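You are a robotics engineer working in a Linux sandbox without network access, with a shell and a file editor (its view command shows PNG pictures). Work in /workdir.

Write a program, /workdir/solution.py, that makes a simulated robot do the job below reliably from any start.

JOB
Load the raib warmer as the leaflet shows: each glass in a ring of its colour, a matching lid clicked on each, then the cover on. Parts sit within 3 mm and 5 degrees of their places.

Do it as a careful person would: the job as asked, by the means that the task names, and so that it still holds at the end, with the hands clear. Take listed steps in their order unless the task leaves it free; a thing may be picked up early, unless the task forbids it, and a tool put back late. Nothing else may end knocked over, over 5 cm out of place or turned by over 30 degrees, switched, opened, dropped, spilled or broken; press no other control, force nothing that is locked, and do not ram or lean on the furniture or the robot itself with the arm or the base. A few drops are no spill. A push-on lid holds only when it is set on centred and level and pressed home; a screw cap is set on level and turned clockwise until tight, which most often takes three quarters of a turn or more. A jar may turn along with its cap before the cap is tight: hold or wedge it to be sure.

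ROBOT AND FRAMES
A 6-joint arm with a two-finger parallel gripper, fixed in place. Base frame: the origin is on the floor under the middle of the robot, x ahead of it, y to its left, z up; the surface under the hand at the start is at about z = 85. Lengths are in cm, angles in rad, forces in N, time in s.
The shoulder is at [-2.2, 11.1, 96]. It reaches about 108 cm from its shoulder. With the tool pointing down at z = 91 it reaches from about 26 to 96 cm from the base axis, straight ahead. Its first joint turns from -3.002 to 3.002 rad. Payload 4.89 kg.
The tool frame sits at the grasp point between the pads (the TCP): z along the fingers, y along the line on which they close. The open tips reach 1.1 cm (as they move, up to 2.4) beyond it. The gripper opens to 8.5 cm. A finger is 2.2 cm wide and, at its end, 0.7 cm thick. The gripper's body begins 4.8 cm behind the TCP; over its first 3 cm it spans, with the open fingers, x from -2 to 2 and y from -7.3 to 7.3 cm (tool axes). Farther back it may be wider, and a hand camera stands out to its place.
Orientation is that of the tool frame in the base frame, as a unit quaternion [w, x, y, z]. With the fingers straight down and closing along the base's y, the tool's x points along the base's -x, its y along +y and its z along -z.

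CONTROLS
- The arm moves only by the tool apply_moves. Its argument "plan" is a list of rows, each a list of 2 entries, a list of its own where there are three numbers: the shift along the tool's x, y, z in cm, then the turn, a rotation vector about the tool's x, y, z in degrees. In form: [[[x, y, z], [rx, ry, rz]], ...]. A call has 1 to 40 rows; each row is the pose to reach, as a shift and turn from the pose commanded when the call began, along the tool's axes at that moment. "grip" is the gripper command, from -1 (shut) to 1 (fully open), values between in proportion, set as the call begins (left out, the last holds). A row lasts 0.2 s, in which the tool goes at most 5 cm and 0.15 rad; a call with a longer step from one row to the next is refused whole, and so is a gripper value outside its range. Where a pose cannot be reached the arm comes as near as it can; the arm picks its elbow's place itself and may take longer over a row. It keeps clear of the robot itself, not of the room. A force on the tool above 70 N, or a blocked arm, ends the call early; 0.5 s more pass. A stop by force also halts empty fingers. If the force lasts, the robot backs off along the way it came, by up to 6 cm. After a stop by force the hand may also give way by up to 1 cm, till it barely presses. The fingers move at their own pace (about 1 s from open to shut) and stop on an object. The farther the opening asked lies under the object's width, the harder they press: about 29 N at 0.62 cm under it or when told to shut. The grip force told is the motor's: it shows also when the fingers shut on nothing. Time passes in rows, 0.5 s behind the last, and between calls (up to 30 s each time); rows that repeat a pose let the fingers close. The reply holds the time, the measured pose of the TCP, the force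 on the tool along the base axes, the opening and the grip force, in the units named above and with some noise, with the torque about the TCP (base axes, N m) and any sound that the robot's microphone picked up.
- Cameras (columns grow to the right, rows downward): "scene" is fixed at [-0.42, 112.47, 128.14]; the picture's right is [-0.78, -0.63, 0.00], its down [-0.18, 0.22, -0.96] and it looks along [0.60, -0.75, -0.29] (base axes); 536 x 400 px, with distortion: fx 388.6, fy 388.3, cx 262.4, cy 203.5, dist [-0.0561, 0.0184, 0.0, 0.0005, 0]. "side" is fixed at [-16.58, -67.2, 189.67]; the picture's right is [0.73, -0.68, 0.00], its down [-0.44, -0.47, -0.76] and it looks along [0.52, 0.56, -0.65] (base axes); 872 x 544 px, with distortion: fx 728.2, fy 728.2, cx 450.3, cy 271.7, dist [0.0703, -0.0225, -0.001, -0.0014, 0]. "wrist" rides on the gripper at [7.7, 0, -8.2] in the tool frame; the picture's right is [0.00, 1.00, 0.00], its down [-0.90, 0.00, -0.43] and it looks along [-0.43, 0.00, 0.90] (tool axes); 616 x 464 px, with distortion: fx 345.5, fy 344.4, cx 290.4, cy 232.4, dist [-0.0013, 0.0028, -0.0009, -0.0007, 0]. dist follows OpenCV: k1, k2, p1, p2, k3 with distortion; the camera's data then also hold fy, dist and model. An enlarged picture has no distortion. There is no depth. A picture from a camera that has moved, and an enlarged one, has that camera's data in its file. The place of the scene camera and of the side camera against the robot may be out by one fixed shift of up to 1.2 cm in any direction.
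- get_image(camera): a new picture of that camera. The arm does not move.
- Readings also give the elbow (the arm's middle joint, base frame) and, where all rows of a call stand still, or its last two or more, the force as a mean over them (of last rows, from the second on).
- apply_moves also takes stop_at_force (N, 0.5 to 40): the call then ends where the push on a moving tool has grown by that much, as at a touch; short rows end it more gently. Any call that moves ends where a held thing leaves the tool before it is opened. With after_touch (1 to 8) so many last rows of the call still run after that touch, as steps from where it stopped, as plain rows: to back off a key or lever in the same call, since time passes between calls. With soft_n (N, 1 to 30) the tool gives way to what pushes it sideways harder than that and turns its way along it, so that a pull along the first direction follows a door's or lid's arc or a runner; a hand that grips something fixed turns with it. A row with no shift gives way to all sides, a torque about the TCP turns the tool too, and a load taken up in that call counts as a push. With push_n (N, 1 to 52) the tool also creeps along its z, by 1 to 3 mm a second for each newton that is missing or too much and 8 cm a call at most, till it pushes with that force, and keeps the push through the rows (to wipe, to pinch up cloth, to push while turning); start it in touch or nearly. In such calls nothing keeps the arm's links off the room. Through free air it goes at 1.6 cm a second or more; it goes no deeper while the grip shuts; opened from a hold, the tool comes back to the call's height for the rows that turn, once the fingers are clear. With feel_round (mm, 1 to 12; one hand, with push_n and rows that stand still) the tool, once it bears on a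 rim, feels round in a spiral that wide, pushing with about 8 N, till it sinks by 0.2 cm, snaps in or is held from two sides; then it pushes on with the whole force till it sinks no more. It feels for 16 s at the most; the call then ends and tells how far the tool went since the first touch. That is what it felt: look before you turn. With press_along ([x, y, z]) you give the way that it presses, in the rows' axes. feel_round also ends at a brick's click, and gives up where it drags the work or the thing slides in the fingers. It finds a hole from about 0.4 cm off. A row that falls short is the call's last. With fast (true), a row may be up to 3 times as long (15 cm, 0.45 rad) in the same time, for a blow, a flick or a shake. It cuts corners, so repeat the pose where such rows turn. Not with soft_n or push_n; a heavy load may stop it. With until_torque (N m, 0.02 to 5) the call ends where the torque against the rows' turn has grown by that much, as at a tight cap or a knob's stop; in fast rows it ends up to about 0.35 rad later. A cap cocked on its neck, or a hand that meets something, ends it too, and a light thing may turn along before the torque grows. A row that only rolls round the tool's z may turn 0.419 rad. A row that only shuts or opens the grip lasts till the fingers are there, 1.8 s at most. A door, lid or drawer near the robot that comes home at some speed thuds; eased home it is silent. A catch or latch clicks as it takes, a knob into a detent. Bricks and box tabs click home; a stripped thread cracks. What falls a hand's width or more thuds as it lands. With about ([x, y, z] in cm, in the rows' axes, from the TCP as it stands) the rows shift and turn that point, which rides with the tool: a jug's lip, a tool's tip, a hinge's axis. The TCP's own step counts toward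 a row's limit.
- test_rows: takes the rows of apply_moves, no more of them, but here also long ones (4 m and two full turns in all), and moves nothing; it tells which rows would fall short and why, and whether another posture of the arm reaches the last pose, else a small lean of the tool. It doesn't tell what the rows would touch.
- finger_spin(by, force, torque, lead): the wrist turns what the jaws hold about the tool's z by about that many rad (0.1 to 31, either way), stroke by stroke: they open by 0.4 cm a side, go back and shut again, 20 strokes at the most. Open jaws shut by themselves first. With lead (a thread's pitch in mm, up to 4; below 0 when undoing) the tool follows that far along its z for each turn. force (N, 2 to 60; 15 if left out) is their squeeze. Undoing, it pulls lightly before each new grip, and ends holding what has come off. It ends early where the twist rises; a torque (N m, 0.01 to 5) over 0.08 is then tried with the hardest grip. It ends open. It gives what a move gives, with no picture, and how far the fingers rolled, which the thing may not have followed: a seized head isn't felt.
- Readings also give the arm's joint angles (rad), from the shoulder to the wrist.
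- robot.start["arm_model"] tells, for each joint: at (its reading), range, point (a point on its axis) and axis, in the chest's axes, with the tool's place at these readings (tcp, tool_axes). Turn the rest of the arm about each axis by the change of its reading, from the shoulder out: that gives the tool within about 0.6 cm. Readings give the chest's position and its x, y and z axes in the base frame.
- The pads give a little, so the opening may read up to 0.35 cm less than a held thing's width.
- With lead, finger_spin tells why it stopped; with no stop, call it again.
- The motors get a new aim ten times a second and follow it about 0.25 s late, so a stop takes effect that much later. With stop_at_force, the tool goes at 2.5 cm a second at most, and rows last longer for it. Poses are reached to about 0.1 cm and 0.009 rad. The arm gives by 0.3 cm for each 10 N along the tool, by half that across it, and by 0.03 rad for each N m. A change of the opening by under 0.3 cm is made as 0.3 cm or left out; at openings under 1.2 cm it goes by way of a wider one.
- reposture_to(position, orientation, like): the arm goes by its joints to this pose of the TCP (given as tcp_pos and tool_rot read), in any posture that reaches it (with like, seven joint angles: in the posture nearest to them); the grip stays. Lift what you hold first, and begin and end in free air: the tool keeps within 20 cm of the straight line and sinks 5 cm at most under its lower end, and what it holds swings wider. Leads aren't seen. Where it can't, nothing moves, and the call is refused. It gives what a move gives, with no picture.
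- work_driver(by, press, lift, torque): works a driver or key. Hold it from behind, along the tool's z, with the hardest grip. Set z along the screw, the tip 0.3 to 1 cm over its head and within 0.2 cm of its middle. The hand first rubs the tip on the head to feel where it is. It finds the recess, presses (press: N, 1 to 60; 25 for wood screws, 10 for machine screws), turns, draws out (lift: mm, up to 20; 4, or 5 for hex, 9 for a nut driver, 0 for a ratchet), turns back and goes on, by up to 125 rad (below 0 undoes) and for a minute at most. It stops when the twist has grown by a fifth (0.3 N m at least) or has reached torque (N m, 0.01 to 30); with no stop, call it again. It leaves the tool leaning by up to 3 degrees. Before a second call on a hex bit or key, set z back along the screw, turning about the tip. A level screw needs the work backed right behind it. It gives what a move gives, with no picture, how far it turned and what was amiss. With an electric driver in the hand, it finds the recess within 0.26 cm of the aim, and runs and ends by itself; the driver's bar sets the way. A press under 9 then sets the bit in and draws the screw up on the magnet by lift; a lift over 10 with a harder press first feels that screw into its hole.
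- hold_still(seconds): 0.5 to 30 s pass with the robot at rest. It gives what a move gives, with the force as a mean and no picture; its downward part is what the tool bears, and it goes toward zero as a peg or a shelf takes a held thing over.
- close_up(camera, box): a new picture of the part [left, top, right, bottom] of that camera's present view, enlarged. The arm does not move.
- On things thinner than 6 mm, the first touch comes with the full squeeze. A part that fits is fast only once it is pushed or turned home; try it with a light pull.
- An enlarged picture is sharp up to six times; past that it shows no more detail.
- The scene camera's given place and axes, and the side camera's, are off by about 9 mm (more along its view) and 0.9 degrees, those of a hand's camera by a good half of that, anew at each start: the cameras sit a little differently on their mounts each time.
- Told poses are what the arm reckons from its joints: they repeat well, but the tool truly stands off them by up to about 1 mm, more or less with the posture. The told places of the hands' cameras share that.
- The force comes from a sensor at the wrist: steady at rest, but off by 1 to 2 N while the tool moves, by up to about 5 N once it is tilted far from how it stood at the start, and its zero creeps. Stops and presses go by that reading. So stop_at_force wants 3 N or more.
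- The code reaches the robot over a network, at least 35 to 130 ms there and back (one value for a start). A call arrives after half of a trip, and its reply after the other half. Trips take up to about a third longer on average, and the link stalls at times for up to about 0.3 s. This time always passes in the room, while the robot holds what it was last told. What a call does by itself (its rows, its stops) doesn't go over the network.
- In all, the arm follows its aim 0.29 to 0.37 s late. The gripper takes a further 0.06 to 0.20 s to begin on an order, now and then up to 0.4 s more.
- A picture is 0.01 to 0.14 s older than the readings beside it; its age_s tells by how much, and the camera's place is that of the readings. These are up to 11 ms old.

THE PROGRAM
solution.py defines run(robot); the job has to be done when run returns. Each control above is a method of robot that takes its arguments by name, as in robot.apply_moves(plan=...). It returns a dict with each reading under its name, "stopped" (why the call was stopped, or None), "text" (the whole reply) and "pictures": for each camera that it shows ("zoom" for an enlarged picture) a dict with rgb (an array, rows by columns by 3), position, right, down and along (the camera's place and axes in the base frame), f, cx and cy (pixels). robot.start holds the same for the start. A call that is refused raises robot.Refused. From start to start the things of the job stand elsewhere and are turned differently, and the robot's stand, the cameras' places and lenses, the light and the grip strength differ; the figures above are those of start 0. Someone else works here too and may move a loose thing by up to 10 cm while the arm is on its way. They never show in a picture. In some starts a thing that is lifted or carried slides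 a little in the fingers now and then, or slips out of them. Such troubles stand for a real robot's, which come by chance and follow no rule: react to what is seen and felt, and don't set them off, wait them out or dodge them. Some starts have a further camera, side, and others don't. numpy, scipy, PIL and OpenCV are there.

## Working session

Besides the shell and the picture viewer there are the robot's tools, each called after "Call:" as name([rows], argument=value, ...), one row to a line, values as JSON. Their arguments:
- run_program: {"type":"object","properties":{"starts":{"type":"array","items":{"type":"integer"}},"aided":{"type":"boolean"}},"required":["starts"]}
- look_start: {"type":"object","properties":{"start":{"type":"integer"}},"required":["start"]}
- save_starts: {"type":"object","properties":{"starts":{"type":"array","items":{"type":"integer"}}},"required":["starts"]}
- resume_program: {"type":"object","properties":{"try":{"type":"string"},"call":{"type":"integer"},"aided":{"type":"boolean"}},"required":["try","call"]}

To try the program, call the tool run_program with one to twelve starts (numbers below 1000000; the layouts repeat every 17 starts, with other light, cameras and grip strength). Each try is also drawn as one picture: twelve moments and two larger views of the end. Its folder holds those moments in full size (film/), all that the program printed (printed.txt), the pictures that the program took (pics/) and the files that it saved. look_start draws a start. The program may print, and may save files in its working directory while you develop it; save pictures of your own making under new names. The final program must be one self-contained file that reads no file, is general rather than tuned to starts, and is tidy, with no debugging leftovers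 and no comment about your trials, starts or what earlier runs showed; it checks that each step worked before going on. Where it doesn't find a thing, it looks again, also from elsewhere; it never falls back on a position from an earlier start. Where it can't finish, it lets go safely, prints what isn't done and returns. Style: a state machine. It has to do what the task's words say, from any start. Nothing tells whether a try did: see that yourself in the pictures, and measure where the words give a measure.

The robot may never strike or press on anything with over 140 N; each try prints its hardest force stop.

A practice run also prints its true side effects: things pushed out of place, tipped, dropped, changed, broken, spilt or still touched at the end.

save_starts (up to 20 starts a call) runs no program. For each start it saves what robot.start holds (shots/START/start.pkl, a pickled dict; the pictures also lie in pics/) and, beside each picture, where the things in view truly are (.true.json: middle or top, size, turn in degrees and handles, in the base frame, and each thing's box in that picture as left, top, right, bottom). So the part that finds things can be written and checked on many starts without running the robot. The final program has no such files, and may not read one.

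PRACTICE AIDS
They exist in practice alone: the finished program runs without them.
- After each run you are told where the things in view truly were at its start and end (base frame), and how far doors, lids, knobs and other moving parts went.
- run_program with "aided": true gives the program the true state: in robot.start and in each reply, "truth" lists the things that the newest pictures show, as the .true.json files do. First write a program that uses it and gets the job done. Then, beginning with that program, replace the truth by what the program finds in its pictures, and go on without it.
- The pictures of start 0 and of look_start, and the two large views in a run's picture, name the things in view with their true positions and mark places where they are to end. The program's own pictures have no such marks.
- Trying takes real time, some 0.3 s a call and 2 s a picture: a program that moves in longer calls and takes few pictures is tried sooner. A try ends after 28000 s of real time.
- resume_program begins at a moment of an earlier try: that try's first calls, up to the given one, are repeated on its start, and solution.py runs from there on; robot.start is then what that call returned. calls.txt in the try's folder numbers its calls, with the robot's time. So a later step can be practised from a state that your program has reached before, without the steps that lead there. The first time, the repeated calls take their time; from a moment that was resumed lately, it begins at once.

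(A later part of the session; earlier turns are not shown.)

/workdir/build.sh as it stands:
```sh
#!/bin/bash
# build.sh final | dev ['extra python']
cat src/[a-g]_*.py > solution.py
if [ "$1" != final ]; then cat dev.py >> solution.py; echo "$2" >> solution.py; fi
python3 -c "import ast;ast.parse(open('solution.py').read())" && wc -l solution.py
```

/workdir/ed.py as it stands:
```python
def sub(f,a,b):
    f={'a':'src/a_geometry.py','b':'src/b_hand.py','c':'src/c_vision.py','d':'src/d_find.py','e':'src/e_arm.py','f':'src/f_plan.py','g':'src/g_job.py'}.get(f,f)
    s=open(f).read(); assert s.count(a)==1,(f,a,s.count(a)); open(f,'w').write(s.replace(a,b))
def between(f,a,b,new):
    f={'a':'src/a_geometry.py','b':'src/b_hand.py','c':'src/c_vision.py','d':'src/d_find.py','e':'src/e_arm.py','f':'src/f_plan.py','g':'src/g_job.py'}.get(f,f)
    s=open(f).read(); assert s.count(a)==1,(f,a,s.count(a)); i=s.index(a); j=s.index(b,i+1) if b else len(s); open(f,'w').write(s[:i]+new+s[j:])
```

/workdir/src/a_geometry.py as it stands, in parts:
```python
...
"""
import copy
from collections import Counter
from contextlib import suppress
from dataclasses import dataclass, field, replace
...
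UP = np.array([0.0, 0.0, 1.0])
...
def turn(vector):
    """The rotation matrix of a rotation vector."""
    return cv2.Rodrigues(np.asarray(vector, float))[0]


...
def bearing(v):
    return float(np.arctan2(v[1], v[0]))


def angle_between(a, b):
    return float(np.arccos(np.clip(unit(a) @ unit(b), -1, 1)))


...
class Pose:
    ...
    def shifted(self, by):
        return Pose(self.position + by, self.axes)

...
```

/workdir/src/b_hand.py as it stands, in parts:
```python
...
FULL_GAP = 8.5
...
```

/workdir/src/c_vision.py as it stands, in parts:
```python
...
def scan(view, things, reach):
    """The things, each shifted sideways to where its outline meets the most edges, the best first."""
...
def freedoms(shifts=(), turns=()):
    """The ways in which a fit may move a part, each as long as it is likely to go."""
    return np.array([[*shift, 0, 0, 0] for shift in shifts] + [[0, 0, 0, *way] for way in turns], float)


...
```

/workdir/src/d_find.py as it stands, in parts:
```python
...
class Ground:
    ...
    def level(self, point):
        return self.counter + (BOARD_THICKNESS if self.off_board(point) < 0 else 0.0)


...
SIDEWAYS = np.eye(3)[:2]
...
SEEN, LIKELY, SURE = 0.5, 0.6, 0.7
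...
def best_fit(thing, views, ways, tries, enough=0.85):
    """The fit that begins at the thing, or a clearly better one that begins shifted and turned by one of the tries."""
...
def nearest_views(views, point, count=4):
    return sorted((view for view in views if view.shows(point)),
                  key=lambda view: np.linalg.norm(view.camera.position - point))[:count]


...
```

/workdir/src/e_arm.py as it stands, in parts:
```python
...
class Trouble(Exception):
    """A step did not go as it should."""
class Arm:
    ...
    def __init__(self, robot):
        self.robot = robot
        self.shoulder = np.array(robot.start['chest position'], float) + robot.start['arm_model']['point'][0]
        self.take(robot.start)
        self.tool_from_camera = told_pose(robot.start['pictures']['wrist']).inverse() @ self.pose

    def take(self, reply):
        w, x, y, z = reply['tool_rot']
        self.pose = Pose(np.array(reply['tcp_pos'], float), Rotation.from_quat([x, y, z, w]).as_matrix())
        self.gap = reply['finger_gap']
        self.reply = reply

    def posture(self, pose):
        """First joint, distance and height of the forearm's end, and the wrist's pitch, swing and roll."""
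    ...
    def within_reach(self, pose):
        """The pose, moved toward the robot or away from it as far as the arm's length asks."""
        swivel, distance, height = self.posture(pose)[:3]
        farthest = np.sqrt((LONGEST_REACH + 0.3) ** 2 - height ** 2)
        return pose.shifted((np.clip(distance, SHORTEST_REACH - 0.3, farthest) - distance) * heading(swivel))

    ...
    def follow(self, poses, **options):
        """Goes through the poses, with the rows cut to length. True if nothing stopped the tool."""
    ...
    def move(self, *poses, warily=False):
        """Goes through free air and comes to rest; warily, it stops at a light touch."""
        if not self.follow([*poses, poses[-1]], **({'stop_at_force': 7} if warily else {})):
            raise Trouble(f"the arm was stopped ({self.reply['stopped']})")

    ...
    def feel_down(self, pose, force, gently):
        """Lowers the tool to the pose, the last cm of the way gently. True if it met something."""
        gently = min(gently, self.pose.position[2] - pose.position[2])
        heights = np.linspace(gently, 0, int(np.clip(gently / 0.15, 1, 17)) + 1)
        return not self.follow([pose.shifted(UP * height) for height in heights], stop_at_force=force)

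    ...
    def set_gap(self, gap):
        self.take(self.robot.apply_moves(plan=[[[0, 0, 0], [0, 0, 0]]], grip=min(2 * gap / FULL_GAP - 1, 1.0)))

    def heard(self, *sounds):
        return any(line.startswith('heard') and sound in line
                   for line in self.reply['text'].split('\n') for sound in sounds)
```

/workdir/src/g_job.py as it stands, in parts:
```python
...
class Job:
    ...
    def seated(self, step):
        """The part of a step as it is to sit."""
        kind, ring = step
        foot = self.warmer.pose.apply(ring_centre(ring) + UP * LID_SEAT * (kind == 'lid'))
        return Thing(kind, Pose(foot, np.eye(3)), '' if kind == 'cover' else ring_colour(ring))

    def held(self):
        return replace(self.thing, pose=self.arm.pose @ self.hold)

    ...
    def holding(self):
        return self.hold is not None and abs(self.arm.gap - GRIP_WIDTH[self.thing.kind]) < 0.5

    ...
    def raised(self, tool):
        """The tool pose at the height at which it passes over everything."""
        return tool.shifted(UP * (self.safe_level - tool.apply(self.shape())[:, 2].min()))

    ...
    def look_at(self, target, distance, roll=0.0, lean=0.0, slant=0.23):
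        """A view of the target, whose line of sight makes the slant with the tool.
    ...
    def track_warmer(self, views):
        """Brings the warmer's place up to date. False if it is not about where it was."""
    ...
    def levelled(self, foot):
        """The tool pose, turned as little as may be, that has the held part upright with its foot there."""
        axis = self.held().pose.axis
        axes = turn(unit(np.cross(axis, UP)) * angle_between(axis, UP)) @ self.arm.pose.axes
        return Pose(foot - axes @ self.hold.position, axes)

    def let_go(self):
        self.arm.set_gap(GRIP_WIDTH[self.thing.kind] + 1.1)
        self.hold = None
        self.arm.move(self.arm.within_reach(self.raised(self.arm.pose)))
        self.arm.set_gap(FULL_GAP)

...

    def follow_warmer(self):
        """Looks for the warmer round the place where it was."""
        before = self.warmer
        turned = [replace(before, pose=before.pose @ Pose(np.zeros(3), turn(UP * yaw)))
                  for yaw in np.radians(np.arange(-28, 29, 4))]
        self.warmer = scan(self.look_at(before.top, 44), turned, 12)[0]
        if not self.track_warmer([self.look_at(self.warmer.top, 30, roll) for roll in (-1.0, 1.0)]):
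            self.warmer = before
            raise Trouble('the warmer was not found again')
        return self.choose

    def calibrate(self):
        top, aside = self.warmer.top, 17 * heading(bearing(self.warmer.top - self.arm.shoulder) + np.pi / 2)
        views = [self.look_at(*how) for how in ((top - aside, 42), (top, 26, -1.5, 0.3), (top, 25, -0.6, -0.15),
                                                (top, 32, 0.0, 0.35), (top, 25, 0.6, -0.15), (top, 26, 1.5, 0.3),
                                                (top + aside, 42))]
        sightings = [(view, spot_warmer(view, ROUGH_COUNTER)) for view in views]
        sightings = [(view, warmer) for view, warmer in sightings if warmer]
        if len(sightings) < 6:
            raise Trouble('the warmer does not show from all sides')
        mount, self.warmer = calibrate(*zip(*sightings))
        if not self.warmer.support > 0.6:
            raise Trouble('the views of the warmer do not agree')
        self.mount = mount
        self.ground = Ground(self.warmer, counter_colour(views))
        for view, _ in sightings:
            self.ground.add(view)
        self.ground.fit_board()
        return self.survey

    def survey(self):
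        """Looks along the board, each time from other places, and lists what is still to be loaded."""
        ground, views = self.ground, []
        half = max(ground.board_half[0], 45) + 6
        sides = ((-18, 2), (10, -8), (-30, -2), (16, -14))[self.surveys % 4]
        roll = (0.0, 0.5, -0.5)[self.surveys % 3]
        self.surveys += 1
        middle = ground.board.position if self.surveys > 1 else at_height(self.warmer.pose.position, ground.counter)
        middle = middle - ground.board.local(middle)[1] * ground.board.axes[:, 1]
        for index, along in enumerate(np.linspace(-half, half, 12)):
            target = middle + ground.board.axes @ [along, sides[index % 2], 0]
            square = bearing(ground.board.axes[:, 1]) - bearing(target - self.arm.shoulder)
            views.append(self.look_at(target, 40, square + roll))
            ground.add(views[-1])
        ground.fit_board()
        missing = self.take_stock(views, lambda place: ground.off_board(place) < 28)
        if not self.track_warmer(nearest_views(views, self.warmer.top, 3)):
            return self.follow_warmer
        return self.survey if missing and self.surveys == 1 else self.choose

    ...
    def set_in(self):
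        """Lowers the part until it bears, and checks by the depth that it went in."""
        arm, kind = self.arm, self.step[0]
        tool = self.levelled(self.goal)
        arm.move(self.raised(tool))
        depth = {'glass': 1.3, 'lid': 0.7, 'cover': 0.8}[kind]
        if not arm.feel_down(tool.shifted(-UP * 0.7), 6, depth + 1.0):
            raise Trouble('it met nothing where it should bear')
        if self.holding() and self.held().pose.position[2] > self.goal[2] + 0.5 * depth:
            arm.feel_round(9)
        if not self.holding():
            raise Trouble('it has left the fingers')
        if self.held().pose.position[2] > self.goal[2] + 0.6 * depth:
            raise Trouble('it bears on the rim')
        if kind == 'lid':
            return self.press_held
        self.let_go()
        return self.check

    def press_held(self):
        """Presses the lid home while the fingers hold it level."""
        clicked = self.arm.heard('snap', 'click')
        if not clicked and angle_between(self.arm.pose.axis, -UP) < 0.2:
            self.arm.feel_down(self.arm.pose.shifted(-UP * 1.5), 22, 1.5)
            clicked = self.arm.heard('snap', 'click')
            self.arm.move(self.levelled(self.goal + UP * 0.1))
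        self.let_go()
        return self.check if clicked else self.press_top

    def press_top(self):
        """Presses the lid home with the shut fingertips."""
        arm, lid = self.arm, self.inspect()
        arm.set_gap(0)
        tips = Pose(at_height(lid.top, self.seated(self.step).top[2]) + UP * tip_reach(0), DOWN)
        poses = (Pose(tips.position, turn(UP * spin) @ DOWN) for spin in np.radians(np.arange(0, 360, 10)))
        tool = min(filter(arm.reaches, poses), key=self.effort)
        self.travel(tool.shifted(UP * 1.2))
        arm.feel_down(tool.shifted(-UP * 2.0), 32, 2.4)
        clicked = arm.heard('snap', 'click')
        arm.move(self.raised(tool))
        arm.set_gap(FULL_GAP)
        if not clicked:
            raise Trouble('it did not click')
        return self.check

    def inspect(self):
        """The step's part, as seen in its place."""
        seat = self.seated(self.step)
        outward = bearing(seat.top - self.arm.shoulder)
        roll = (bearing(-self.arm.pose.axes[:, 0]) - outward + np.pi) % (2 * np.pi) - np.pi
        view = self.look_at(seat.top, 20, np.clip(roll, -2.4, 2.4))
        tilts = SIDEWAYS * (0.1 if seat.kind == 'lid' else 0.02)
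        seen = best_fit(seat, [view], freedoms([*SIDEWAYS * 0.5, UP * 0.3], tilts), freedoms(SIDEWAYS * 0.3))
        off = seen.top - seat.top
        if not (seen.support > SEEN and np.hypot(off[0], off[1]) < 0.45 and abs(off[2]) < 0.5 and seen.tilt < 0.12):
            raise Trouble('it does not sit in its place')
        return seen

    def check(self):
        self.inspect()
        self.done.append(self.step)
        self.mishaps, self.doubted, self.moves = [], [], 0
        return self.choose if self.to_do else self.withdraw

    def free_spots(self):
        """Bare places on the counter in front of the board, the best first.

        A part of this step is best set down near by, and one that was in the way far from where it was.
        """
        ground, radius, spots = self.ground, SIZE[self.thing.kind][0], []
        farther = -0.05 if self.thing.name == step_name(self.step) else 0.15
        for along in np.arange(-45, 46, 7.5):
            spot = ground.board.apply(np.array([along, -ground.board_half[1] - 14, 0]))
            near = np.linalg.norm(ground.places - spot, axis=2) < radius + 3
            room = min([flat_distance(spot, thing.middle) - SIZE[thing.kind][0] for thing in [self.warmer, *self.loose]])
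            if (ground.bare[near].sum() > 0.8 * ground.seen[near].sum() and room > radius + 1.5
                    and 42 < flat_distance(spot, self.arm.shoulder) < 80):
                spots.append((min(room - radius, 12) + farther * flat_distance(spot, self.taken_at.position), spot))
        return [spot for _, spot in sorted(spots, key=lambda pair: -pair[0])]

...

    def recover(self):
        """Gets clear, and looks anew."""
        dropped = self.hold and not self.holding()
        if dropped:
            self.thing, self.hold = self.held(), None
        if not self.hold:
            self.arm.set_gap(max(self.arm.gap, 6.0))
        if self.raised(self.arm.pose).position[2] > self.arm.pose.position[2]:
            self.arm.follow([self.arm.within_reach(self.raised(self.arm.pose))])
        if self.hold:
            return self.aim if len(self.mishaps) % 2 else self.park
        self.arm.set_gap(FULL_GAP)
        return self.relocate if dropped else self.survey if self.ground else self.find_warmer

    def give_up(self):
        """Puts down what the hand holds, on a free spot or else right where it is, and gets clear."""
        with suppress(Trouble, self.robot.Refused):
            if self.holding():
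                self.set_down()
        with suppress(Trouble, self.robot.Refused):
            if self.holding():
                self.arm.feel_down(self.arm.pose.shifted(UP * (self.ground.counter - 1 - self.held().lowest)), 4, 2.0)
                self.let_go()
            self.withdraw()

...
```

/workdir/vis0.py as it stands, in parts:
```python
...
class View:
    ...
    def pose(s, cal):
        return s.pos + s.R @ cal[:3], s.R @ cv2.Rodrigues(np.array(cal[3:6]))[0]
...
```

```bash
cd /workdir && grep -v "^      " runs/021_start129/dev.txt | cut -c1-170 | head -48
```

```text
   there True s0.97 moved [ 0.01 -0.07  0.  ] err [-0.06 -0.12  0.09] tilt 0/180
approach [347] 0.1s pink lid [34.44 24.58 85.69] err [-0.06 -0.12  0.09] tilt 180/180
study [349] 0.4s pink lid [34.44 24.64 85.69] err [-0.06 -0.06  0.09] tilt 180/180
   there True s0.97 moved [ 0.07 -0.12  0.01] err [ 0.   -0.18  0.09] tilt 180/180
approach [357] 0.1s pink lid [34.5  24.52 85.69] err [ 0.   -0.18  0.09] tilt 180/180
   ~ 362 [34.64 23.99 87.53] F [1.3, -1.8, -1.4] gap 6.33 []
   there True s0.94 moved [ 0.05 -0.15 -0.01] err [ 0.06 -0.33  0.08] tilt 180/180
grip [359] 0.1s gap 5.05 lean 40 pitch 140 roll -123
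aim [365] 0.0s 
   hold s0.91 change [-0.29  0.    0.41] 0.0 err [-0.09 -0.26 -0.18] tilt 92/92
   ~ 370 [43.07 22.42 88.45] F [-0.7, 0.7, 1.7] gap 5.0 ['stopped in row 10:']
park [365] 1.1s tilt 92 lean 48
study [373] 0.3s pink lid [ 56.66 -12.4   86.57] err [-0.04 -0.1  -0.13] tilt 24/25
   there True s0.90 moved [-0.04  0.   -0.  ] err [-0.08 -0.1  -0.13] tilt 24/25
approach [381] 0.1s pink lid [ 56.62 -12.4   86.57] err [-0.08 -0.1  -0.13] tilt 24/25
   ~ 386 [ 55.91 -12.41  88.06] F [-0.6, -1.1, 0.5] gap 6.28 []
   there True s0.97 moved [-0.04 -0.03  0.  ] err [-0.12 -0.13 -0.13] tilt 24/25
grip [383] 0.1s gap 5.05 lean 24 pitch 0 roll -52
   hold s0.83 change [-0.01  0.   -0.18] 0.1 err [-0.18 -0.15  0.04] tilt 0/3
aim [389] 0.3s goal [69.14 14.38 94.84] glass err [-0.06 -0.12  0.04] tilt 0/0
   ~ 393 [69.11 14.39 97.21] F [0.0, -0.1, 1.4] gap 5.05 ['stopped in row 10:']
set_in [391] 0.0s 
   ~ 394 [69.19 14.44 96.71] F [-3.7, -0.4, 21.8] gap 5.05 ['heard: snap']
press_held [393] 0.0s 
   inspect s0.95 off [-0.11  0.15  0.05] err [-0.06 -0.12  0.03] tilt 1/0
check [398] 0.0s 
study [400] 0.3s pink lid [44.02 20.87 87.47] err [ 0.02 -0.13 -0.03] tilt 92/91
   there True s0.94 moved [0.04 0.06 0.  ] err [ 0.05 -0.07 -0.02] tilt 92/91
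approach [408] 0.1s pink lid [44.05 20.93 87.48] err [ 0.05 -0.07 -0.02] tilt 92/91
   ~ 414 [44.33 20.21 87.96] F [2.5, -2.1, -1.8] gap 6.33 []
   there True s0.98 moved [ 0.02 -0.02  0.  ] err [ 0.08 -0.08 -0.02] tilt 92/91
grip [411] 0.1s gap 5.0 lean 62 pitch 30 roll 18
   hold s0.97 change [0.06 0.   0.13] 1.4 err [ 0.03 -0.06 -0.14] tilt 1/1
aim [417] 0.4s goal [75.14 24.82 94.84] glass err [-0.06 -0.08  0.04] tilt 0/0
   ~ 422 [74.61 24.91 97.02] F [-1.1, 0.0, -0.2] gap 5.0 ['stopped in row 7: ']
   ~ 423 [74.65 24.97 96.37] F [-2.3, -0.8, 7.9] gap 5.0 ['the tool went since the first touch: [-0.05, 0.03, -0.05]']
set_in [420] 0.0s 
press_held [423] 0.0s 
   inspect s0.97 off [-0.18 -0.04  0.1 ] err [-0.12 -0.14 -0.01] tilt 1/0
   ~ 431 [74.99 24.72 98.51] F [-0.2, -0.2, 2.7] gap 0.0 ['heard: snap', 'stopped in row 17:']
press_top [426] 0.1s 
   inspect s0.90 off [-0.14 -0.04  0.02] err [-0.07 -0.14  0.01] tilt 1/0
check [433] 0.0s 
   ~ 438 [74.29 62.06 96.14] F [0.6, -1.0, -0.7] gap 8.53 []
   there True s0.97 moved [ 0.15  0.09 -0.  ] err [ 0.03 -0.02  0.09] tilt 0/0
approach [435] 0.3s green lid [74.83 62.48 86.89] err [ 0.03 -0.02  0.09] tilt 0/0
   ~ 442 [74.77 62.42 88.7 ] F [1.0, -1.0, -0.5] gap 6.33 []
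   there True s0.98 moved [ 0.09 -0.01 -0.  ] err [ 0.12 -0.03  0.08] tilt 0/0
```

```bash
cd /workdir && grep -v "^      " runs/021_start129/dev.txt | cut -c1-170 | sed -n '48,200p'
```

```text
   there True s0.98 moved [ 0.09 -0.01 -0.  ] err [ 0.12 -0.03  0.08] tilt 0/0
grip [439] 0.3s gap 5.0 lean 10 pitch 10 roll 153
   hold s0.93 change [0.04 0.   0.05] 0.7 err [-0.1  -0.21  0.06] tilt 1/0
aim [445] 0.5s goal [69.12 28.24 94.84] glass err [ 0.02 -0.16  0.04] tilt 0/0
   ~ 450 [69.16 28.39 97.48] F [-0.2, 0.5, 0.2] gap 5.0 ['stopped in row 11:']
set_in [448] 0.0s 
   ~ 451 [69.18 28.42 97.27] F [0.2, 1.0, -0.3] gap 5.0 ['heard: snap', 'stopped in row 11:']
press_held [450] 0.0s 
   inspect s0.91 off [-0.04 -0.14  0.1 ] err [-0.05 -0.16  0.09] tilt 1/0
check [455] 0.0s 
   there True s1.00 moved [-0.02 -0.08 -0.  ] err [-0.06 -0.18  0.09] tilt 0/0
approach [457] 0.1s green lid [59.84  3.72 86.89] err [-0.06 -0.18  0.09] tilt 0/0
   ~ 462 [59.87  3.76 88.55] F [0.4, -0.3, -0.3] gap 6.28 []
   there True s0.97 moved [ 0.04 -0.08 -0.  ] err [-0.03 -0.26  0.08] tilt 0/0
grip [459] 0.1s gap 4.95 lean 0 pitch 0 roll -100
   hold s0.88 change [-0.04  0.   -0.07] 1.8 err [ 0.26 -0.12  0.11] tilt 1/0
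aim [465] 0.5s goal [63.27 17.84 94.84] glass err [ 0.07 -0.06  0.04] tilt 0/0
   ~ 470 [63.24 17.86 97.93] F [0.3, -0.6, -0.8] gap 4.95 ['stopped in row 6: ']
   ~ 471 [63.35 18.24 97.22] F [-3.6, -1.0, 8.1] gap 4.95 ['the tool went since the first touch: [0.08, 0.35, -0.17]']
set_in [468] 0.0s 
   ~ 472 [63.47 18.29 96.6 ] F [-3.8, -1.3, 25.5] gap 4.95 ['heard: snap']
press_held [471] 0.0s 
   inspect s0.93 off [0.03 0.13 0.  ] err [ 0.   -0.05 -0.01] tilt 1/0
check [476] 0.0s 
study [478] 0.3s green lid [ 55.19 -20.96  86.21] err [-0.01 -0.16 -0.09] tilt 15/16
   there True s0.98 moved [-0.01  0.01  0.  ] err [-0.02 -0.15 -0.08] tilt 15/16
approach [485] 0.1s green lid [ 55.18 -20.95  86.22] err [-0.02 -0.15 -0.08] tilt 15/16
   ~ 490 [ 54.74 -20.89  87.82] F [-0.7, -0.7, -0.3] gap 6.33 []
   there True s0.96 moved [-0.03 -0.01  0.  ] err [-0.06 -0.16 -0.08] tilt 15/16
grip [487] 0.1s gap 5.0 lean 16 pitch 0 roll -68
   ~ 496 [ 78.67  15.8  100.3 ] F [0.1, -0.3, -0.8] gap 5.0 []
   hold s0.81 change [-0.1   0.    0.35] 1.4 err [-0.04 -0.04 -0.1 ] tilt 2/2
aim [493] 0.5s goal [75.13 17.89 94.84] glass err [-0.07 -0.11  0.04] tilt 0/0
   ~ 499 [75.06 17.98 97.52] F [0.2, 0.0, 0.7] gap 5.0 ['stopped in row 11:']
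set_in [497] 0.0s 
   ~ 500 [75.12 17.94 97.35] F [-0.9, 0.7, 0.2] gap 5.0 ['heard: snap', 'stopped in row 11:']
press_held [499] 0.0s 
   inspect s0.95 off [-0.11 -0.    0.07] err [-0.05 -0.02  0.06] tilt 1/0
check [504] 0.0s 
   there True s0.74 moved [ 0.04  0.03 -0.  ] err [-0.02 -0.1   0.08] tilt 0/0
approach [506] 0.1s cover [69.18 46.9  91.28] err [-0.02 -0.1   0.08] tilt 0/0
   ~ 511 [69.19 46.88 96.57] F [0.4, -0.5, 0.0] gap 4.72 []
   there True s0.65 moved [-0.04  0.03 -0.01] err [-0.06 -0.07  0.07] tilt 0/0
   ~ 514 [ 69.16  46.88 100.58] F [0.5, -0.3, -1.0] gap 0.0 ['stopped in row 2: the held thing left the tool; the commande']
TROUBLE in grip call 514 the arm was stopped (stopped in row 2: the held thing left the tool; the commanded pose is now the measured one)
cover: the arm was stopped (stopped in row 2: the held thing left the tool; the commanded pose is now the measured one)
recover [514] 0.0s 
relocate [516] 0.4s 
   there True s0.83 moved [ 0.05 -0.01 -0.  ] err [ 0.01 -0.1   0.08] tilt 0/0
approach [523] 0.1s cover [69.21 46.7  91.28] err [ 0.01 -0.1   0.08] tilt 0/0
   ~ 528 [69.21 46.66 96.67] F [-0.1, -0.3, -0.3] gap 4.67 []
   there True s0.62 moved [-0.01 -0.09 -0.01] err [-0.   -0.19  0.08] tilt 0/0
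grip [525] 0.1s gap 3.35 lean 0 pitch 0 roll -63
   hold s0.74 change [-0.13 -0.    0.04] 0.3 err [-0.03 -0.2  -0.01] tilt 1/0
   warmer True s0.71 moved [-0.03 -0.06  0.  ] err [-0.06 -0.19  0.04] tilt 0/0
aim [531] 0.2s goal [69.14 21.31 89.44]
   ~ 535 [69.1  21.29 99.91] F [0.3, -0.4, -2.2] gap 3.35 ['stopped in row 13:']
set_in [533] 0.0s 
   inspect s0.61 off [-0.05  0.02 -0.02] err [-0.02 -0.08  0.07] tilt 0/0
check [538] 0.1s 
withdraw [540] 0.0s 
END done 15 calls 541 clock 1082.1
```

```bash
cd /workdir && ./build.sh dev "RESUME=('017_start129',346,'choose')
_restore=restore
def restore(px,*a):
    job=_restore(px,*a); p=job.warmer.pose; job.warmer=replace(job.warmer,pose=Pose(p.position+[-3,4,0],turn(UP*0.2)@p.axes)); job.loose=[t for t in job.loose if t.middle[0]>40]; return job
STOP_AFTER=lambda s,name: len(s.done)>=10"
```

```text
1710 solution.py
```

Call:
resume_program(try="017_start129", call=346, aided=true)

```text
start 129: the program ran to its end; ended at 1275 s after 291 calls; force stops 0; side effects: none; picture: runs/022_start129/film.png
truly, at the start (base frame, cm): raib warmer middle [69.2, 21.5, 88.5], turned -90.0 degrees; white raib glass middle [70.5, 5.4, 89.3], turned -34.0 degrees; pink raib glass middle [77.4, 4.0, 89.3], turned -90.0 degrees; green raib glass middle [77.4, -4.0, 89.3], turned -90.0 degrees; pink raib glass middle [69.2, -4.0, 89.3], turned -90.0 degrees; green raib glass middle [69.2, -12.0, 89.3], turned -90.0 degrees; pink raib glass middle [77.4, -12.0, 89.3], turned -90.0 degrees; green raib glass middle [87.5, -19.7, 87.3], turned -93.0 degrees; warmer cover middle [69.2, 47.0, 91.2], turned -90.0 degrees; white lid middle [61.1, 70.4, 86.3], turned -164.0 degrees; pink lid middle [72.7, 74.6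, 85.6], turned -116.0 degrees; green lid middle [74.8, 62.5, 86.8], turned 74.0 degrees; pink lid middle [56.7, -12.3, 86.7], turned 40.0 degrees; green lid middle [59.9, 3.9, 86.8], turned -99.0 degrees; pink lid middle [70.5, -19.0, 86.8], turned 153.0 degrees; green lid middle [55.2, -20.8, 86.3], turned 166.0 degrees
truly, at the end (base frame, cm): raib warmer middle [69.2, 21.5, 88.5], turned -90.0 degrees; white raib glass middle [68.1, 22.6, 93.1], turned -10.0 degrees; pink raib glass middle [70.4, 14.1, 92.7], turned -47.0 degrees; green raib glass middle [69.2, 28.3, 92.5], turned -179.0 degrees; pink raib glass middle [54.3, 45.9, 87.4], turned -158.0 degrees; green raib glass middle [61.8, 18.0, 92.7], turned -85.0 degrees; pink raib glass middle [75.2, 24.9, 92.5], turned -93.0 degrees; green raib glass middle [75.2, 18.0, 92.5], turned 159.0 degrees; warmer cover middle [69.2, 47.0, 91.2], turned -90.0 degrees; white lid middle [66.9, 24.2, 95.3], turned -162.0 degrees; pink lid middle [43.6, 21.8, 87.5], turned 30.0 degrees; green lid middle [74.8, 62.5, 86.8], turned 74.0 degrees; pink lid middle [43.0, 51.4, 85.6], turned 90.0 degrees; green lid middle [59.9, 3.9, 86.8], turned -99.0 degrees; pink lid middle [53.3, 48.7, 87.5], turned -180.0 degrees; green lid middle [55.2, -20.8, 86.3], turned 166.0 degrees
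END done 9 calls 637 clock 1274.9 troubles 8
```

```bash
cd /workdir && cat runs/022_start129/dev.txt | cut -c1-170 | head -120
```

```text
study [347] 0.3s pink lid [ 56.65 -12.4   86.57] err [-0.05 -0.1  -0.13] tilt 24/25
   there True s0.95 moved [-0.01 -0.    0.  ] err [-0.06 -0.1  -0.13] tilt 24/25
approach [355] 0.1s pink lid [ 56.64 -12.4   86.57] err [-0.06 -0.1  -0.13] tilt 24/25
   ~ 360 [ 56.01 -12.39  88.04] F [-0.8, -0.9, 0.2] gap 6.33 []
   there True s0.97 moved [-0.08 -0.05  0.  ] err [-0.14 -0.15 -0.13] tilt 24/25
grip [357] 0.1s gap 5.05 lean 24 pitch 0 roll -51
   hold s0.87 change [-0.    0.   -0.18] 0.4 err [-0.09  0.05  0.11] tilt 0/3
TROUBLE in aim call 366 its glass is not where it was
pink lid: its glass is not where it was
recover [366] 0.0s 
   hold s0.85 change [ 0.03 -0.   -0.05] 0.5 err [0.09 0.13 0.13] tilt 1/3
TROUBLE in aim call 368 its glass is not where it was
pink lid: its glass is not where it was
recover [368] 0.0s 
   hold s0.80 change [ 0.04 -0.   -0.02] 0.2 err [0.02 0.15 0.11] tilt 0/3
   ~ 373 [43.06 43.71 87.17] F [-0.1, -0.2, -0.2] gap 5.05 ['stopped in row 8: ']
park [369] 0.3s tilt 0 lean 1
   warmer False s0.93 moved [0. 0. 0.] err [-3.03  3.87  0.04] tilt 0/0
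survey [376] 16.9s 
      pink lid s0.95 [63.15 24.96 95.35] tilt 0
      green lid s0.93 [59.87  3.78 86.89] tilt 0
      green lid s0.91 [74.71 62.39 86.89] tilt 0
      green lid s0.80 [ 55.15 -20.85  85.69] tilt 0
      cover s0.72 [69.11 46.9  91.29] tilt 0
      pink lid s0.58 [34.94 23.81 85.69] tilt 0
   warmer True s0.75 moved [-0.05 -0.03  0.  ] err [-0.02 -0.11  0.04] tilt 0/0
follow_warmer [401] 1.7s 
study [407] 0.2s pink lid [63.17 24.93 95.35] err [-0.03 -0.07 -0.15] tilt 1/0
   there True s0.97 moved [-0.05  0.01  0.  ] err [-0.08 -0.05 -0.15] tilt 1/0
approach [415] 0.1s pink lid [63.12 24.95 95.35] err [-0.08 -0.05 -0.15] tilt 1/0
   ~ 420 [63.12 24.98 97.03] F [0.0, 0.0, -0.7] gap 6.33 []
   there True s0.85 moved [0.07 0.04 0.  ] err [-0.01 -0.01 -0.15] tilt 1/0
grip [417] 0.1s gap 5.0 lean 1 pitch 0 roll -9
   hold s0.49 change [ 0.01  0.   -1.51] 0.7 err [-0.08 -0.05  1.01] tilt 1/48
TROUBLE in aim call 425 its glass is not where it was
pink lid: its glass is not where it was
recover [425] 0.0s 
   hold s0.57 change [-0.37 -0.    0.05] 0.2 err [-0.03  0.02  0.89] tilt 1/41
TROUBLE in aim call 427 its glass is not where it was
pink lid: its glass is not where it was
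recover [427] 0.0s 
   hold s0.11 change [0. 0. 0.] 0.0 err [-0.45  0.18  0.7 ] tilt 24/82
   ~ 432 [42.83 43.88 89.96] F [-0.7, -0.5, -2.1] gap 5.0 ['stopped in row 1: ']
park [428] 1.4s tilt 25 lean 24
relocate [435] 3.5s 
      green lid s0.93 [59.87  3.78 86.89] tilt 0
      green lid s0.91 [74.71 62.39 86.89] tilt 0
      green lid s0.80 [ 55.15 -20.85  85.69] tilt 0
      cover s0.72 [69.11 46.9  91.29] tilt 0
      pink lid s0.58 [34.94 23.81 85.69] tilt 0
      pink lid s0.58 [43.09 43.5  85.69] tilt 0
   there False s0.34 moved [0. 0. 0.] err [ 0.44 -0.89  0.09] tilt 0/180
approach [443] 0.1s pink lid [34.94 23.81 85.69] err [ 0.44 -0.89  0.09] tilt 0/180
relocate [445] 4.9s 
      pink lid s0.87 [34.44 24.63 85.69] tilt 0
      green lid s0.93 [59.87  3.78 86.89] tilt 0
      green lid s0.91 [74.71 62.39 86.89] tilt 0
      green lid s0.80 [ 55.15 -20.85  85.69] tilt 0
      cover s0.72 [69.11 46.9  91.29] tilt 0
      pink lid s0.58 [43.09 43.5  85.69] tilt 0
   there True s0.97 moved [ 0.03 -0.06  0.  ] err [-0.03 -0.13  0.09] tilt 0/180
approach [453] 0.1s pink lid [34.47 24.57 85.69] err [-0.03 -0.13  0.09] tilt 180/180
study [455] 0.3s pink lid [34.45 24.64 85.69] err [-0.05 -0.06  0.09] tilt 180/180
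   there True s0.98 moved [ 0.07 -0.11  0.  ] err [ 0.02 -0.17  0.09] tilt 180/180
approach [463] 0.1s pink lid [34.52 24.53 85.69] err [ 0.02 -0.17  0.09] tilt 180/180
   ~ 468 [34.79 24.06 87.59] F [1.8, -1.9, -1.8] gap 6.33 []
   there True s0.94 moved [ 0.03 -0.13 -0.01] err [ 0.05 -0.29  0.08] tilt 180/180
grip [465] 0.1s gap 5.05 lean 40 pitch 140 roll -123
aim [471] 0.0s 
   hold s0.92 change [-0.29  0.    0.44] 0.1 err [-0.1  -0.22 -0.18] tilt 92/92
   ~ 476 [42.96 22.49 88.33] F [-0.4, 1.2, 0.8] gap 5.05 ['stopped in row 11:']
park [471] 1.0s tilt 92 lean 48
   warmer True s0.54 moved [-0.06 -0.05  0.  ] err [-0.08 -0.15  0.04] tilt 0/0
survey [479] 5.1s 
      green lid s0.96 [59.84  3.77 86.89] tilt 0
      green lid s0.95 [ 55.2  -20.97  86.26] tilt 16
      green lid s0.94 [74.63 62.33 86.89] tilt 0
      pink lid s0.87 [45.41 18.59 85.69] tilt 0
      cover s0.74 [69.13 46.85 91.29] tilt 0
      pink lid s0.73 [43.03 43.54 85.69] tilt 0
   there True s0.97 moved [0.04 0.05 0.  ] err [-0.05 -0.06  0.09] tilt 0/180
approach [504] 0.1s pink lid [45.45 18.64 85.69] err [-0.05 -0.06  0.09] tilt 180/180
study [506] 0.3s pink lid [45.46 18.64 85.69] err [-0.04 -0.06  0.09] tilt 180/180
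   there True s0.98 moved [ 0.03 -0.13  0.  ] err [-0.01 -0.19  0.09] tilt 180/180
approach [513] 0.2s pink lid [45.49 18.51 85.69] err [-0.01 -0.19  0.09] tilt 180/180
   ~ 518 [45.36 17.97 87.52] F [1.0, -2.6, -1.2] gap 6.33 []
   there True s0.77 moved [-0.1  -0.24 -0.01] err [-0.11 -0.42  0.08] tilt 180/180
grip [515] 0.2s gap 5.0 lean 40 pitch 140 roll -99
aim [521] 0.0s 
   hold s0.89 change [-0.33  0.    0.36] 0.1 err [ 0.07 -0.05  0.01] tilt 92/92
   ~ 526 [44.31 20.18 88.36] F [1.8, -1.5, -0.8] gap 5.0 ['stopped in row 9: ']
park [521] 1.1s tilt 92 lean 48
   warmer True s0.79 moved [0.01 0.02 0.  ] err [-0.08 -0.13  0.04] tilt 0/0
survey [529] 56.4s 
      green lid s0.97 [74.81 62.42 86.7 ] tilt 1
      green lid s0.94 [59.81  3.74 86.89] tilt 0
      green lid s0.88 [ 55.21 -20.96  86.18] tilt 15
      cover s0.80 [69.17 46.85 91.29] tilt 0
      pink lid s0.66 [43.6  21.71 87.44] tilt 91
      pink lid s0.73 [43.03 43.54 85.69] tilt 0
   there True s0.75 moved [-0.01 -0.03 -0.  ] err [-0.08 -0.09 -0.01] tilt 0/0
approach [553] 0.2s pink lid [43.02 43.51 85.69] err [-0.08 -0.09 -0.01] tilt 0/0
   ~ 559 [43.06 43.5  91.73] F [-0.1, -0.1, -0.8] gap 6.33 ['stopped in row 2: ']
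grip [556] 0.1s 
relocate [561] 3.8s 
      pink lid s0.86 [43.03 43.53 85.69] tilt 0
      pink lid s0.70 [53.22 48.62 87.56] tilt 87
      green lid s0.97 [74.81 62.42 86.7 ] tilt 1
      green lid s0.94 [59.81  3.74 86.89] tilt 0
      green lid s0.88 [ 55.21 -20.96  86.18] tilt 15
      cover s0.80 [69.17 46.85 91.29] tilt 0
   there True s0.97 moved [ 0.07 -0.11 -0.  ] err [ 0.   -0.18  0.09] tilt 0/0
approach [568] 0.1s pink lid [43.1  43.42 85.69] err [ 0.   -0.18  0.09] tilt 0/0
   ~ 573 [43.1  43.44 87.29] F [0.3, 0.0, -0.8] gap 6.33 []
   there True s0.97 moved [ 0.01 -0.04 -0.  ] err [ 0.01 -0.22  0.09] tilt 0/0
grip [570] 0.1s gap 5.0 lean 0 pitch 0 roll -64
   hold s0.88 change [-0.02  0.   -0.  ] 1.1 err [-0.01 -0.37  0.05] tilt 1/0
TROUBLE in aim call 578 its glass is not where it was
pink lid: its glass is not where it was
recover [578] 0.0s 
```

```bash
cd /workdir && grep -H "^TROUBLE" runs/01[3-8]*/dev.txt | sed 's/runs\///; s/\/dev.txt//' | cut -c1-130; echo; grep -H -B3 "^relocate" runs/01[4-8]*/dev.txt | grep -E "approach|study|grip" | grep -v "129" | sed 's/runs\///; s/\/dev.txt//' | cut -c1-130
```

```text
013_start100:TROUBLE in find_warmer call 408 the warmer was not found
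014_start101:TROUBLE in set_in call 121 it bears on the rim
014_start104:TROUBLE in choose call 195 it was not found
014_start104:TROUBLE in choose call 255 it was not found
014_start104:TROUBLE in choose call 278 it was not found
014_start104:TROUBLE in choose call 301 it was not found
014_start104:TROUBLE in choose call 324 it was not found
014_start104:TROUBLE in choose call 347 it was not found
014_start104:TROUBLE in choose call 370 it was not found
014_start104:TROUBLE in choose call 393 it was not found
014_start108:TROUBLE in choose call 108 it was not found
014_start108:TROUBLE in choose call 131 it was not found
014_start108:TROUBLE in choose call 154 it was not found
014_start108:TROUBLE in choose call 177 it was not found
014_start108:TROUBLE in choose call 200 it was not found
014_start108:TROUBLE in choose call 259 it was not found
014_start108:TROUBLE in choose call 452 it was not found
014_start108:TROUBLE in park call 491 there is no room to set it down
014_start108:TROUBLE in park call 492 there is no room to set it down
014_start108:TROUBLE in park call 493 there is no room to set it down
014_start108:TROUBLE in park call 494 there is no room to set it down
014_start108:TROUBLE in park call 494 there is no room to set it down
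014_start108:TROUBLE in park call 494 it cannot be taken so that it fits its place
014_start108:TROUBLE in park call 494 it cannot be taken so that it fits its place
014_start108:TROUBLE in park call 494 there is no room to set it down
014_start111:TROUBLE in approach call 326 the hand has no room to take it
014_start111:TROUBLE in approach call 349 the hand has no room to take it
014_start111:TROUBLE in approach call 372 the hand has no room to take it
014_start111:TROUBLE in approach call 395 the hand has no room to take it
014_start111:TROUBLE in approach call 418 the hand has no room to take it
014_start111:TROUBLE in approach call 441 the hand has no room to take it
014_start111:TROUBLE in approach call 464 the hand has no room to take it
014_start111:TROUBLE in approach call 487 the hand has no room to take it
014_start116:TROUBLE in grip call 233 the arm was stopped (stopped in row 2: the held thing left the tool; the commanded pose is n
014_start116:TROUBLE in park call 289 it cannot be taken so that it fits its place
014_start116:TROUBLE in park call 290 it cannot be taken so that it fits its place
014_start116:TROUBLE in park call 291 it cannot be taken so that it fits its place
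014_start116:TROUBLE in park call 291 it cannot be taken so that it fits its place
014_start116:TROUBLE in park call 291 it cannot be taken so that it fits its place
014_start116:TROUBLE in park call 291 it cannot be taken so that it fits its place
014_start116:TROUBLE in park call 291 it cannot be taken so that it fits its place
015_start111:TROUBLE in approach call 327 the hand has no room to take it
015_start111:TROUBLE in approach call 375 the hand has no room to take it
015_start111:TROUBLE in approach call 402 the hand has no room to take it
015_start111:TROUBLE in approach call 429 the hand has no room to take it
015_start111:TROUBLE in approach call 478 the hand has no room to take it
015_start111:TROUBLE in approach call 505 the hand has no room to take it
017_start121:TROUBLE in find_warmer call 468 the arm was stopped (stopped in row 21: the held thing left the tool; the commanded p
017_start121:TROUBLE in choose call 501 it was not found
017_start121:TROUBLE in choose call 528 it was not found
017_start121:TROUBLE in grip call 570 the fingers closed to 0.24 cm
017_start121:TROUBLE in choose call 605 it was not found
017_start121:TROUBLE in choose call 632 it was not found
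017_start121:TROUBLE in choose call 659 it was not found
017_start121:TROUBLE in choose call 686 it was not found
017_start122:TROUBLE in find_warmer call 240 the arm fell short of its way
017_start122:TROUBLE in find_warmer call 266 the arm fell short of its way
017_start122:TROUBLE in find_warmer call 389 the arm fell short of its way
017_start122:TROUBLE in find_warmer call 417 the arm fell short of its way
017_start123:TROUBLE in aim call 152 the arm was stopped (stopped in row 4: the held thing left the tool; the commanded pose is no
017_start123:TROUBLE in choose call 271 it was not found
017_start123:TROUBLE in choose call 298 it was not found
017_start123:TROUBLE in choose call 325 it was not found
017_start123:TROUBLE in find_warmer call 461 the arm was stopped (stopped in row 14: the held thing left the tool; the commanded p
017_start123:TROUBLE in choose call 495 it was not found
017_start123:TROUBLE in choose call 522 it was not found
017_start123:TROUBLE in choose call 549 it was not found
017_start123:TROUBLE in choose call 576 it was not found
017_start123:TROUBLE in choose call 603 it was not found
017_start123:TROUBLE in choose call 630 it was not found
017_start123:TROUBLE in choose call 657 it was not found
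017_start125:TROUBLE in find_warmer call 306 the arm fell short of its way
017_start125:TROUBLE in find_warmer call 332 the arm fell short of its way
017_start125:TROUBLE in park call 333 the arm fell short of its way
017_start125:TROUBLE in find_warmer call 359 the arm fell short of its way
017_start126:TROUBLE in aim call 83 the arm was stopped (stopped in row 5: the held thing left the tool; the commanded pose is now
017_start126:TROUBLE in choose call 362 it was not found
017_start129:TROUBLE in grip call 99 the arm was stopped (stopped in row 2: the held thing left the tool; the commanded pose is no
017_start129:TROUBLE in find_warmer call 296 the arm fell short of its way
017_start129:TROUBLE in find_warmer call 318 the arm was stopped (stopped in row 10: the held thing left the tool; the commanded p
017_start129:TROUBLE in park call 501 it cannot be taken so that it fits its place
017_start129:TROUBLE in park call 502 it cannot be taken so that it fits its place
017_start129:TROUBLE in park call 503 it cannot be taken so that it fits its place
017_start129:TROUBLE in park call 504 it cannot be taken so that it fits its place
017_start129:TROUBLE in park call 504 it cannot be taken so that it fits its place
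017_start129:TROUBLE in park call 504 it cannot be taken so that it fits its place
017_start129:TROUBLE in park call 504 it cannot be taken so that it fits its place
017_start129:TROUBLE in park call 504 it cannot be taken so that it fits its place
017_start130:TROUBLE in find_warmer call 269 the arm fell short of its way
017_start130:TROUBLE in find_warmer call 297 the arm fell short of its way
017_start131:TROUBLE in choose call 211 it was not found
017_start132:TROUBLE in find_warmer call 199 the arm fell short of its way
017_start132:TROUBLE in find_warmer call 225 the arm fell short of its way
017_start132:TROUBLE in find_warmer call 300 the arm fell short of its way
017_start132:TROUBLE in find_warmer call 326 the arm fell short of its way
017_start133:TROUBLE in grip call 400 the arm was stopped (stopped in row 2: the held thing left the tool; the commanded pose is n
018_start138:TROUBLE in grip call 124 the arm was stopped (stopped in row 2: the held thing left the tool; the commanded pose is n
018_start138:TROUBLE in choose call 404 it was not found
018_start138:TROUBLE in choose call 431 it was not found
018_start138:TROUBLE in choose call 458 it was not found
018_start138:TROUBLE in choose call 485 it was not found
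018_start138:TROUBLE in choose call 512 it was not found
018_start138:TROUBLE in choose call 539 it was not found
018_start138:TROUBLE in choose call 566 it was not found
018_start138:TROUBLE in choose call 593 it was not found
018_start142:TROUBLE in grip call 65 the arm was stopped (stopped in row 2: the held thing left the tool; the commanded pose is no
018_start143:TROUBLE in grip call 125 the arm was stopped (stopped in row 2: the held thing left the tool; the commanded pose is n
018_start143:TROUBLE in set_in call 310 it bears on the rim
018_start150:TROUBLE in set_in call 332 it bears on the rim

014_start104-study [218] 0.4s green glass [66.5  17.12 97.44] err [-0.1   1.62  4.94] tilt 88/0
014_start108-study [223] 0.4s pink glass [62.93 30.24 99.09] err [-0.27  0.24  6.59] tilt 2/0
014_start108-approach [386] 0.2s green glass [44.4  18.83 88.17] no truth
014_start108-study [416] 0.4s green glass [62.34 29.96 99.63] no truth
014_start111-study [251] 0.3s pink lid [ 52.09 -15.18  85.8 ] err [ 0.29  0.52 -0.9 ] tilt 23/29
014_start111-grip [314] 0.2s 
014_start116-study [93] 0.4s pink glass [ 57.62 -33.22  86.93] err [ 1.02 -0.02 -0.37] tilt 92/90
014_start116-TROUBLE in grip call 233 the arm was stopped (stopped in row 2: the held thing left the tool; the commanded pose is n
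017_start121-study [173] 0.3s green glass [41.98 21.47 87.29] err [-0.02  0.07 -0.01] tilt 91/90
017_start121-approach [180] 0.1s green glass [41.96 21.44 87.29] err [-0.04  0.04 -0.01] tilt 91/90
017_start121-TROUBLE in grip call 570 the fingers closed to 0.24 cm
017_start123-approach [134] 0.2s green glass [69.22 -7.13 89.36] err [5.82 2.57 0.06] tilt 0/0
017_start125-approach [133] 0.1s green glass [68.3  -0.1  89.37] err [ 2.5  -5.9   0.07] tilt 0/0
017_start125-study [205] 0.3s green glass [41.88 23.54 87.29] err [-0.02 -0.16 -0.01] tilt 90/90
017_start125-approach [212] 0.1s green glass [41.92 23.52 87.29] err [ 0.02 -0.18 -0.01] tilt 90/90
017_start131-grip [59] 0.2s 
017_start133-TROUBLE in grip call 400 the arm was stopped (stopped in row 2: the held thing left the tool; the commanded pose is n
018_start138-TROUBLE in grip call 124 the arm was stopped (stopped in row 2: the held thing left the tool; the commanded pose is n
018_start139-grip [113] 0.4s 
018_start140-approach [74] 0.6s pink glass [77.29  9.23 89.28] err [ 7.39 -2.27 -0.02] tilt 0/0
018_start142-TROUBLE in grip call 65 the arm was stopped (stopped in row 2: the held thing left the tool; the commanded pose is no
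018_start143-grip [59] 0.3s 
018_start143-TROUBLE in grip call 125 the arm was stopped (stopped in row 2: the held thing left the tool; the commanded pose is n
018_start147-grip [59] 0.3s 
018_start149-grip [102] 0.5s 
018_start150-grip [60] 0.5s 
```

```bash
cd /workdir && grep -oh "heard[^']*" runs/0*/dev.txt | sort | uniq -c; cat > e7.py <<'E'
from ed import *
sub('e','''        self.take(robot.start)
''','''        self.clicked = False
        self.take(robot.start)
''')
sub('e','''        self.reply = reply
''','''        self.reply = reply
        self.clicked |= any(re.match('heard.*(snap|click)', line) for line in reply['text'].splitlines())
''')
between('e',"\n    def heard(self",None,'')
sub('a',"import copy\n","import copy\nimport re\n")
between('g',"    def follow_warmer(self):","    def calibrate(self):",'''    def follow_warmer(self):
        """Looks whether the warmer is where it was, and else for it round that place."""
        def shows():
            return self.track_warmer([self.look_at(self.warmer.top, 30, roll) for roll in (-1.0, 1.0)])

        before = self.warmer
        if not shows():
            turned = [replace(before, pose=before.pose @ Pose(np.zeros(3), turn(UP * yaw)))
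                      for yaw in np.radians(np.arange(-28, 29, 4))]
            self.warmer = scan(self.look_at(before.top, 44), turned, 12)[0]
            if not shows():
                self.warmer = before
        return self.aim if self.hold else self.survey

''')
sub('g','''        if not self.track_warmer(nearest_views(views, self.warmer.top, 3)):
            return self.follow_warmer
''','')
sub('g','''        depth = {'glass': 1.3, 'lid': 0.7, 'cover': 0.8}[kind]
''','''        depth = {'glass': 1.3, 'lid': 0.7, 'cover': 0.8}[kind]
        arm.clicked = False
''')
between('g',"    def press_held(self):","    def press_top(self):",'''    def press_held(self):
        """Presses the lid home while the fingers hold it level."""
        arm = self.arm
        if not arm.clicked and angle_between(arm.pose.axis, -UP) < 0.2:
            arm.feel_down(arm.pose.shifted(-UP * 1.5), 22, 1.5)
            arm.move(self.levelled(self.goal + UP * 0.1))
        self.let_go()
        return self.check if arm.clicked else self.press_top

''')
sub('g','''        clicked = arm.heard('snap', 'click')
        arm.move(self.raised(tool))
        arm.set_gap(FULL_GAP)
        if not clicked:
''','''        arm.move(self.raised(tool))
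        arm.set_gap(FULL_GAP)
        if not arm.clicked:
''')
between('g',"    def inspect(self):","    def free_spots(self):",'''    def inspect(self):
        """The step's part, as seen in its place from one of three sides."""
        seat = self.seated(self.step)
        outward = bearing(seat.top - self.arm.shoulder)
        roll = np.clip((bearing(-self.arm.pose.axes[:, 0]) - outward + np.pi) % (2 * np.pi) - np.pi, -2.4, 2.4)
        ways = freedoms([*SIDEWAYS * 0.5, UP * 0.3], SIDEWAYS * (0.1 if seat.kind == 'lid' else 0.02))
        for side in (0.0, 1.2, 2.4):
            view = self.look_at(seat.top, 20, roll - np.copysign(side, roll))
            seen = best_fit(seat, [view], ways, freedoms(SIDEWAYS * 0.3))
            off = seen.top - seat.top
            if seen.support > SEEN and np.hypot(off[0], off[1]) < 0.45 and abs(off[2]) < 0.5 and seen.tilt < 0.12:
                return seen
        raise Trouble('it does not sit in its place')

    def check(self):
        self.inspect()
        self.done.append(self.step)
        self.mishaps, self.doubted, self.moves, self.arm.clicked = [], [], 0, False
        return self.choose if self.to_do else self.withdraw

''')
between('g',"    def recover(self):","    def give_up(self):",'''    def recover(self):
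        """Gets clear, and looks anew. A lid that has clicked is left on its glass."""
        arm = self.arm
        dropped = self.hold and not self.holding()
        if dropped:
            self.thing = self.held()
        if dropped or arm.clicked:
            self.hold = None
        if not self.hold:
            arm.set_gap(max(arm.gap, 6.0))
        if self.raised(arm.pose).position[2] > arm.pose.position[2]:
            arm.follow([arm.within_reach(self.raised(arm.pose))])
        if self.hold:
            return self.follow_warmer if len(self.mishaps) % 2 else self.park
        arm.set_gap(FULL_GAP)
        if arm.clicked:
            return self.check
        if dropped:
            return self.relocate
        return self.follow_warmer if self.ground else self.find_warmer

''')
E
python3 e7.py; grep -n "clicked" src/*.py
```

```text
    191 heard: snap
      4 heard: thud
src/a_geometry.py:1:"""Loads the raib warmer: the glasses into their rings, a lid clicked on each, then the cover.
src/e_arm.py:20:        self.clicked = False
src/e_arm.py:29:        self.clicked |= any(re.match('heard.*(snap|click)', line) for line in reply['text'].splitlines())
src/g_job.py:425:        arm.clicked = False
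src/g_job.py:442:        if not arm.clicked and angle_between(arm.pose.axis, -UP) < 0.2:
src/g_job.py:446:        return self.check if arm.clicked else self.press_top
src/g_job.py:459:        if not arm.clicked:
src/g_job.py:480:        self.mishaps, self.doubted, self.moves, self.arm.clicked = [], [], 0, False
src/g_job.py:541:        """Gets clear, and looks anew. A lid that has clicked is left on its glass."""
src/g_job.py:546:        if dropped or arm.clicked:
src/g_job.py:555:        if arm.clicked:
```

```bash
cd /workdir && ./build.sh dev "RESUME=('017_start129',346,'choose')
_restore=restore
def restore(px,*a):
    job=_restore(px,*a); p=job.warmer.pose; job.warmer=replace(job.warmer,pose=Pose(p.position+[-3,4,0],turn(UP*0.2)@p.axes)); job.loose=[t for t in job.loose if t.middle[0]>40]; return job
STOP_AFTER=lambda s,name: len(s.done)>=10"
```

```text
1717 solution.py
```

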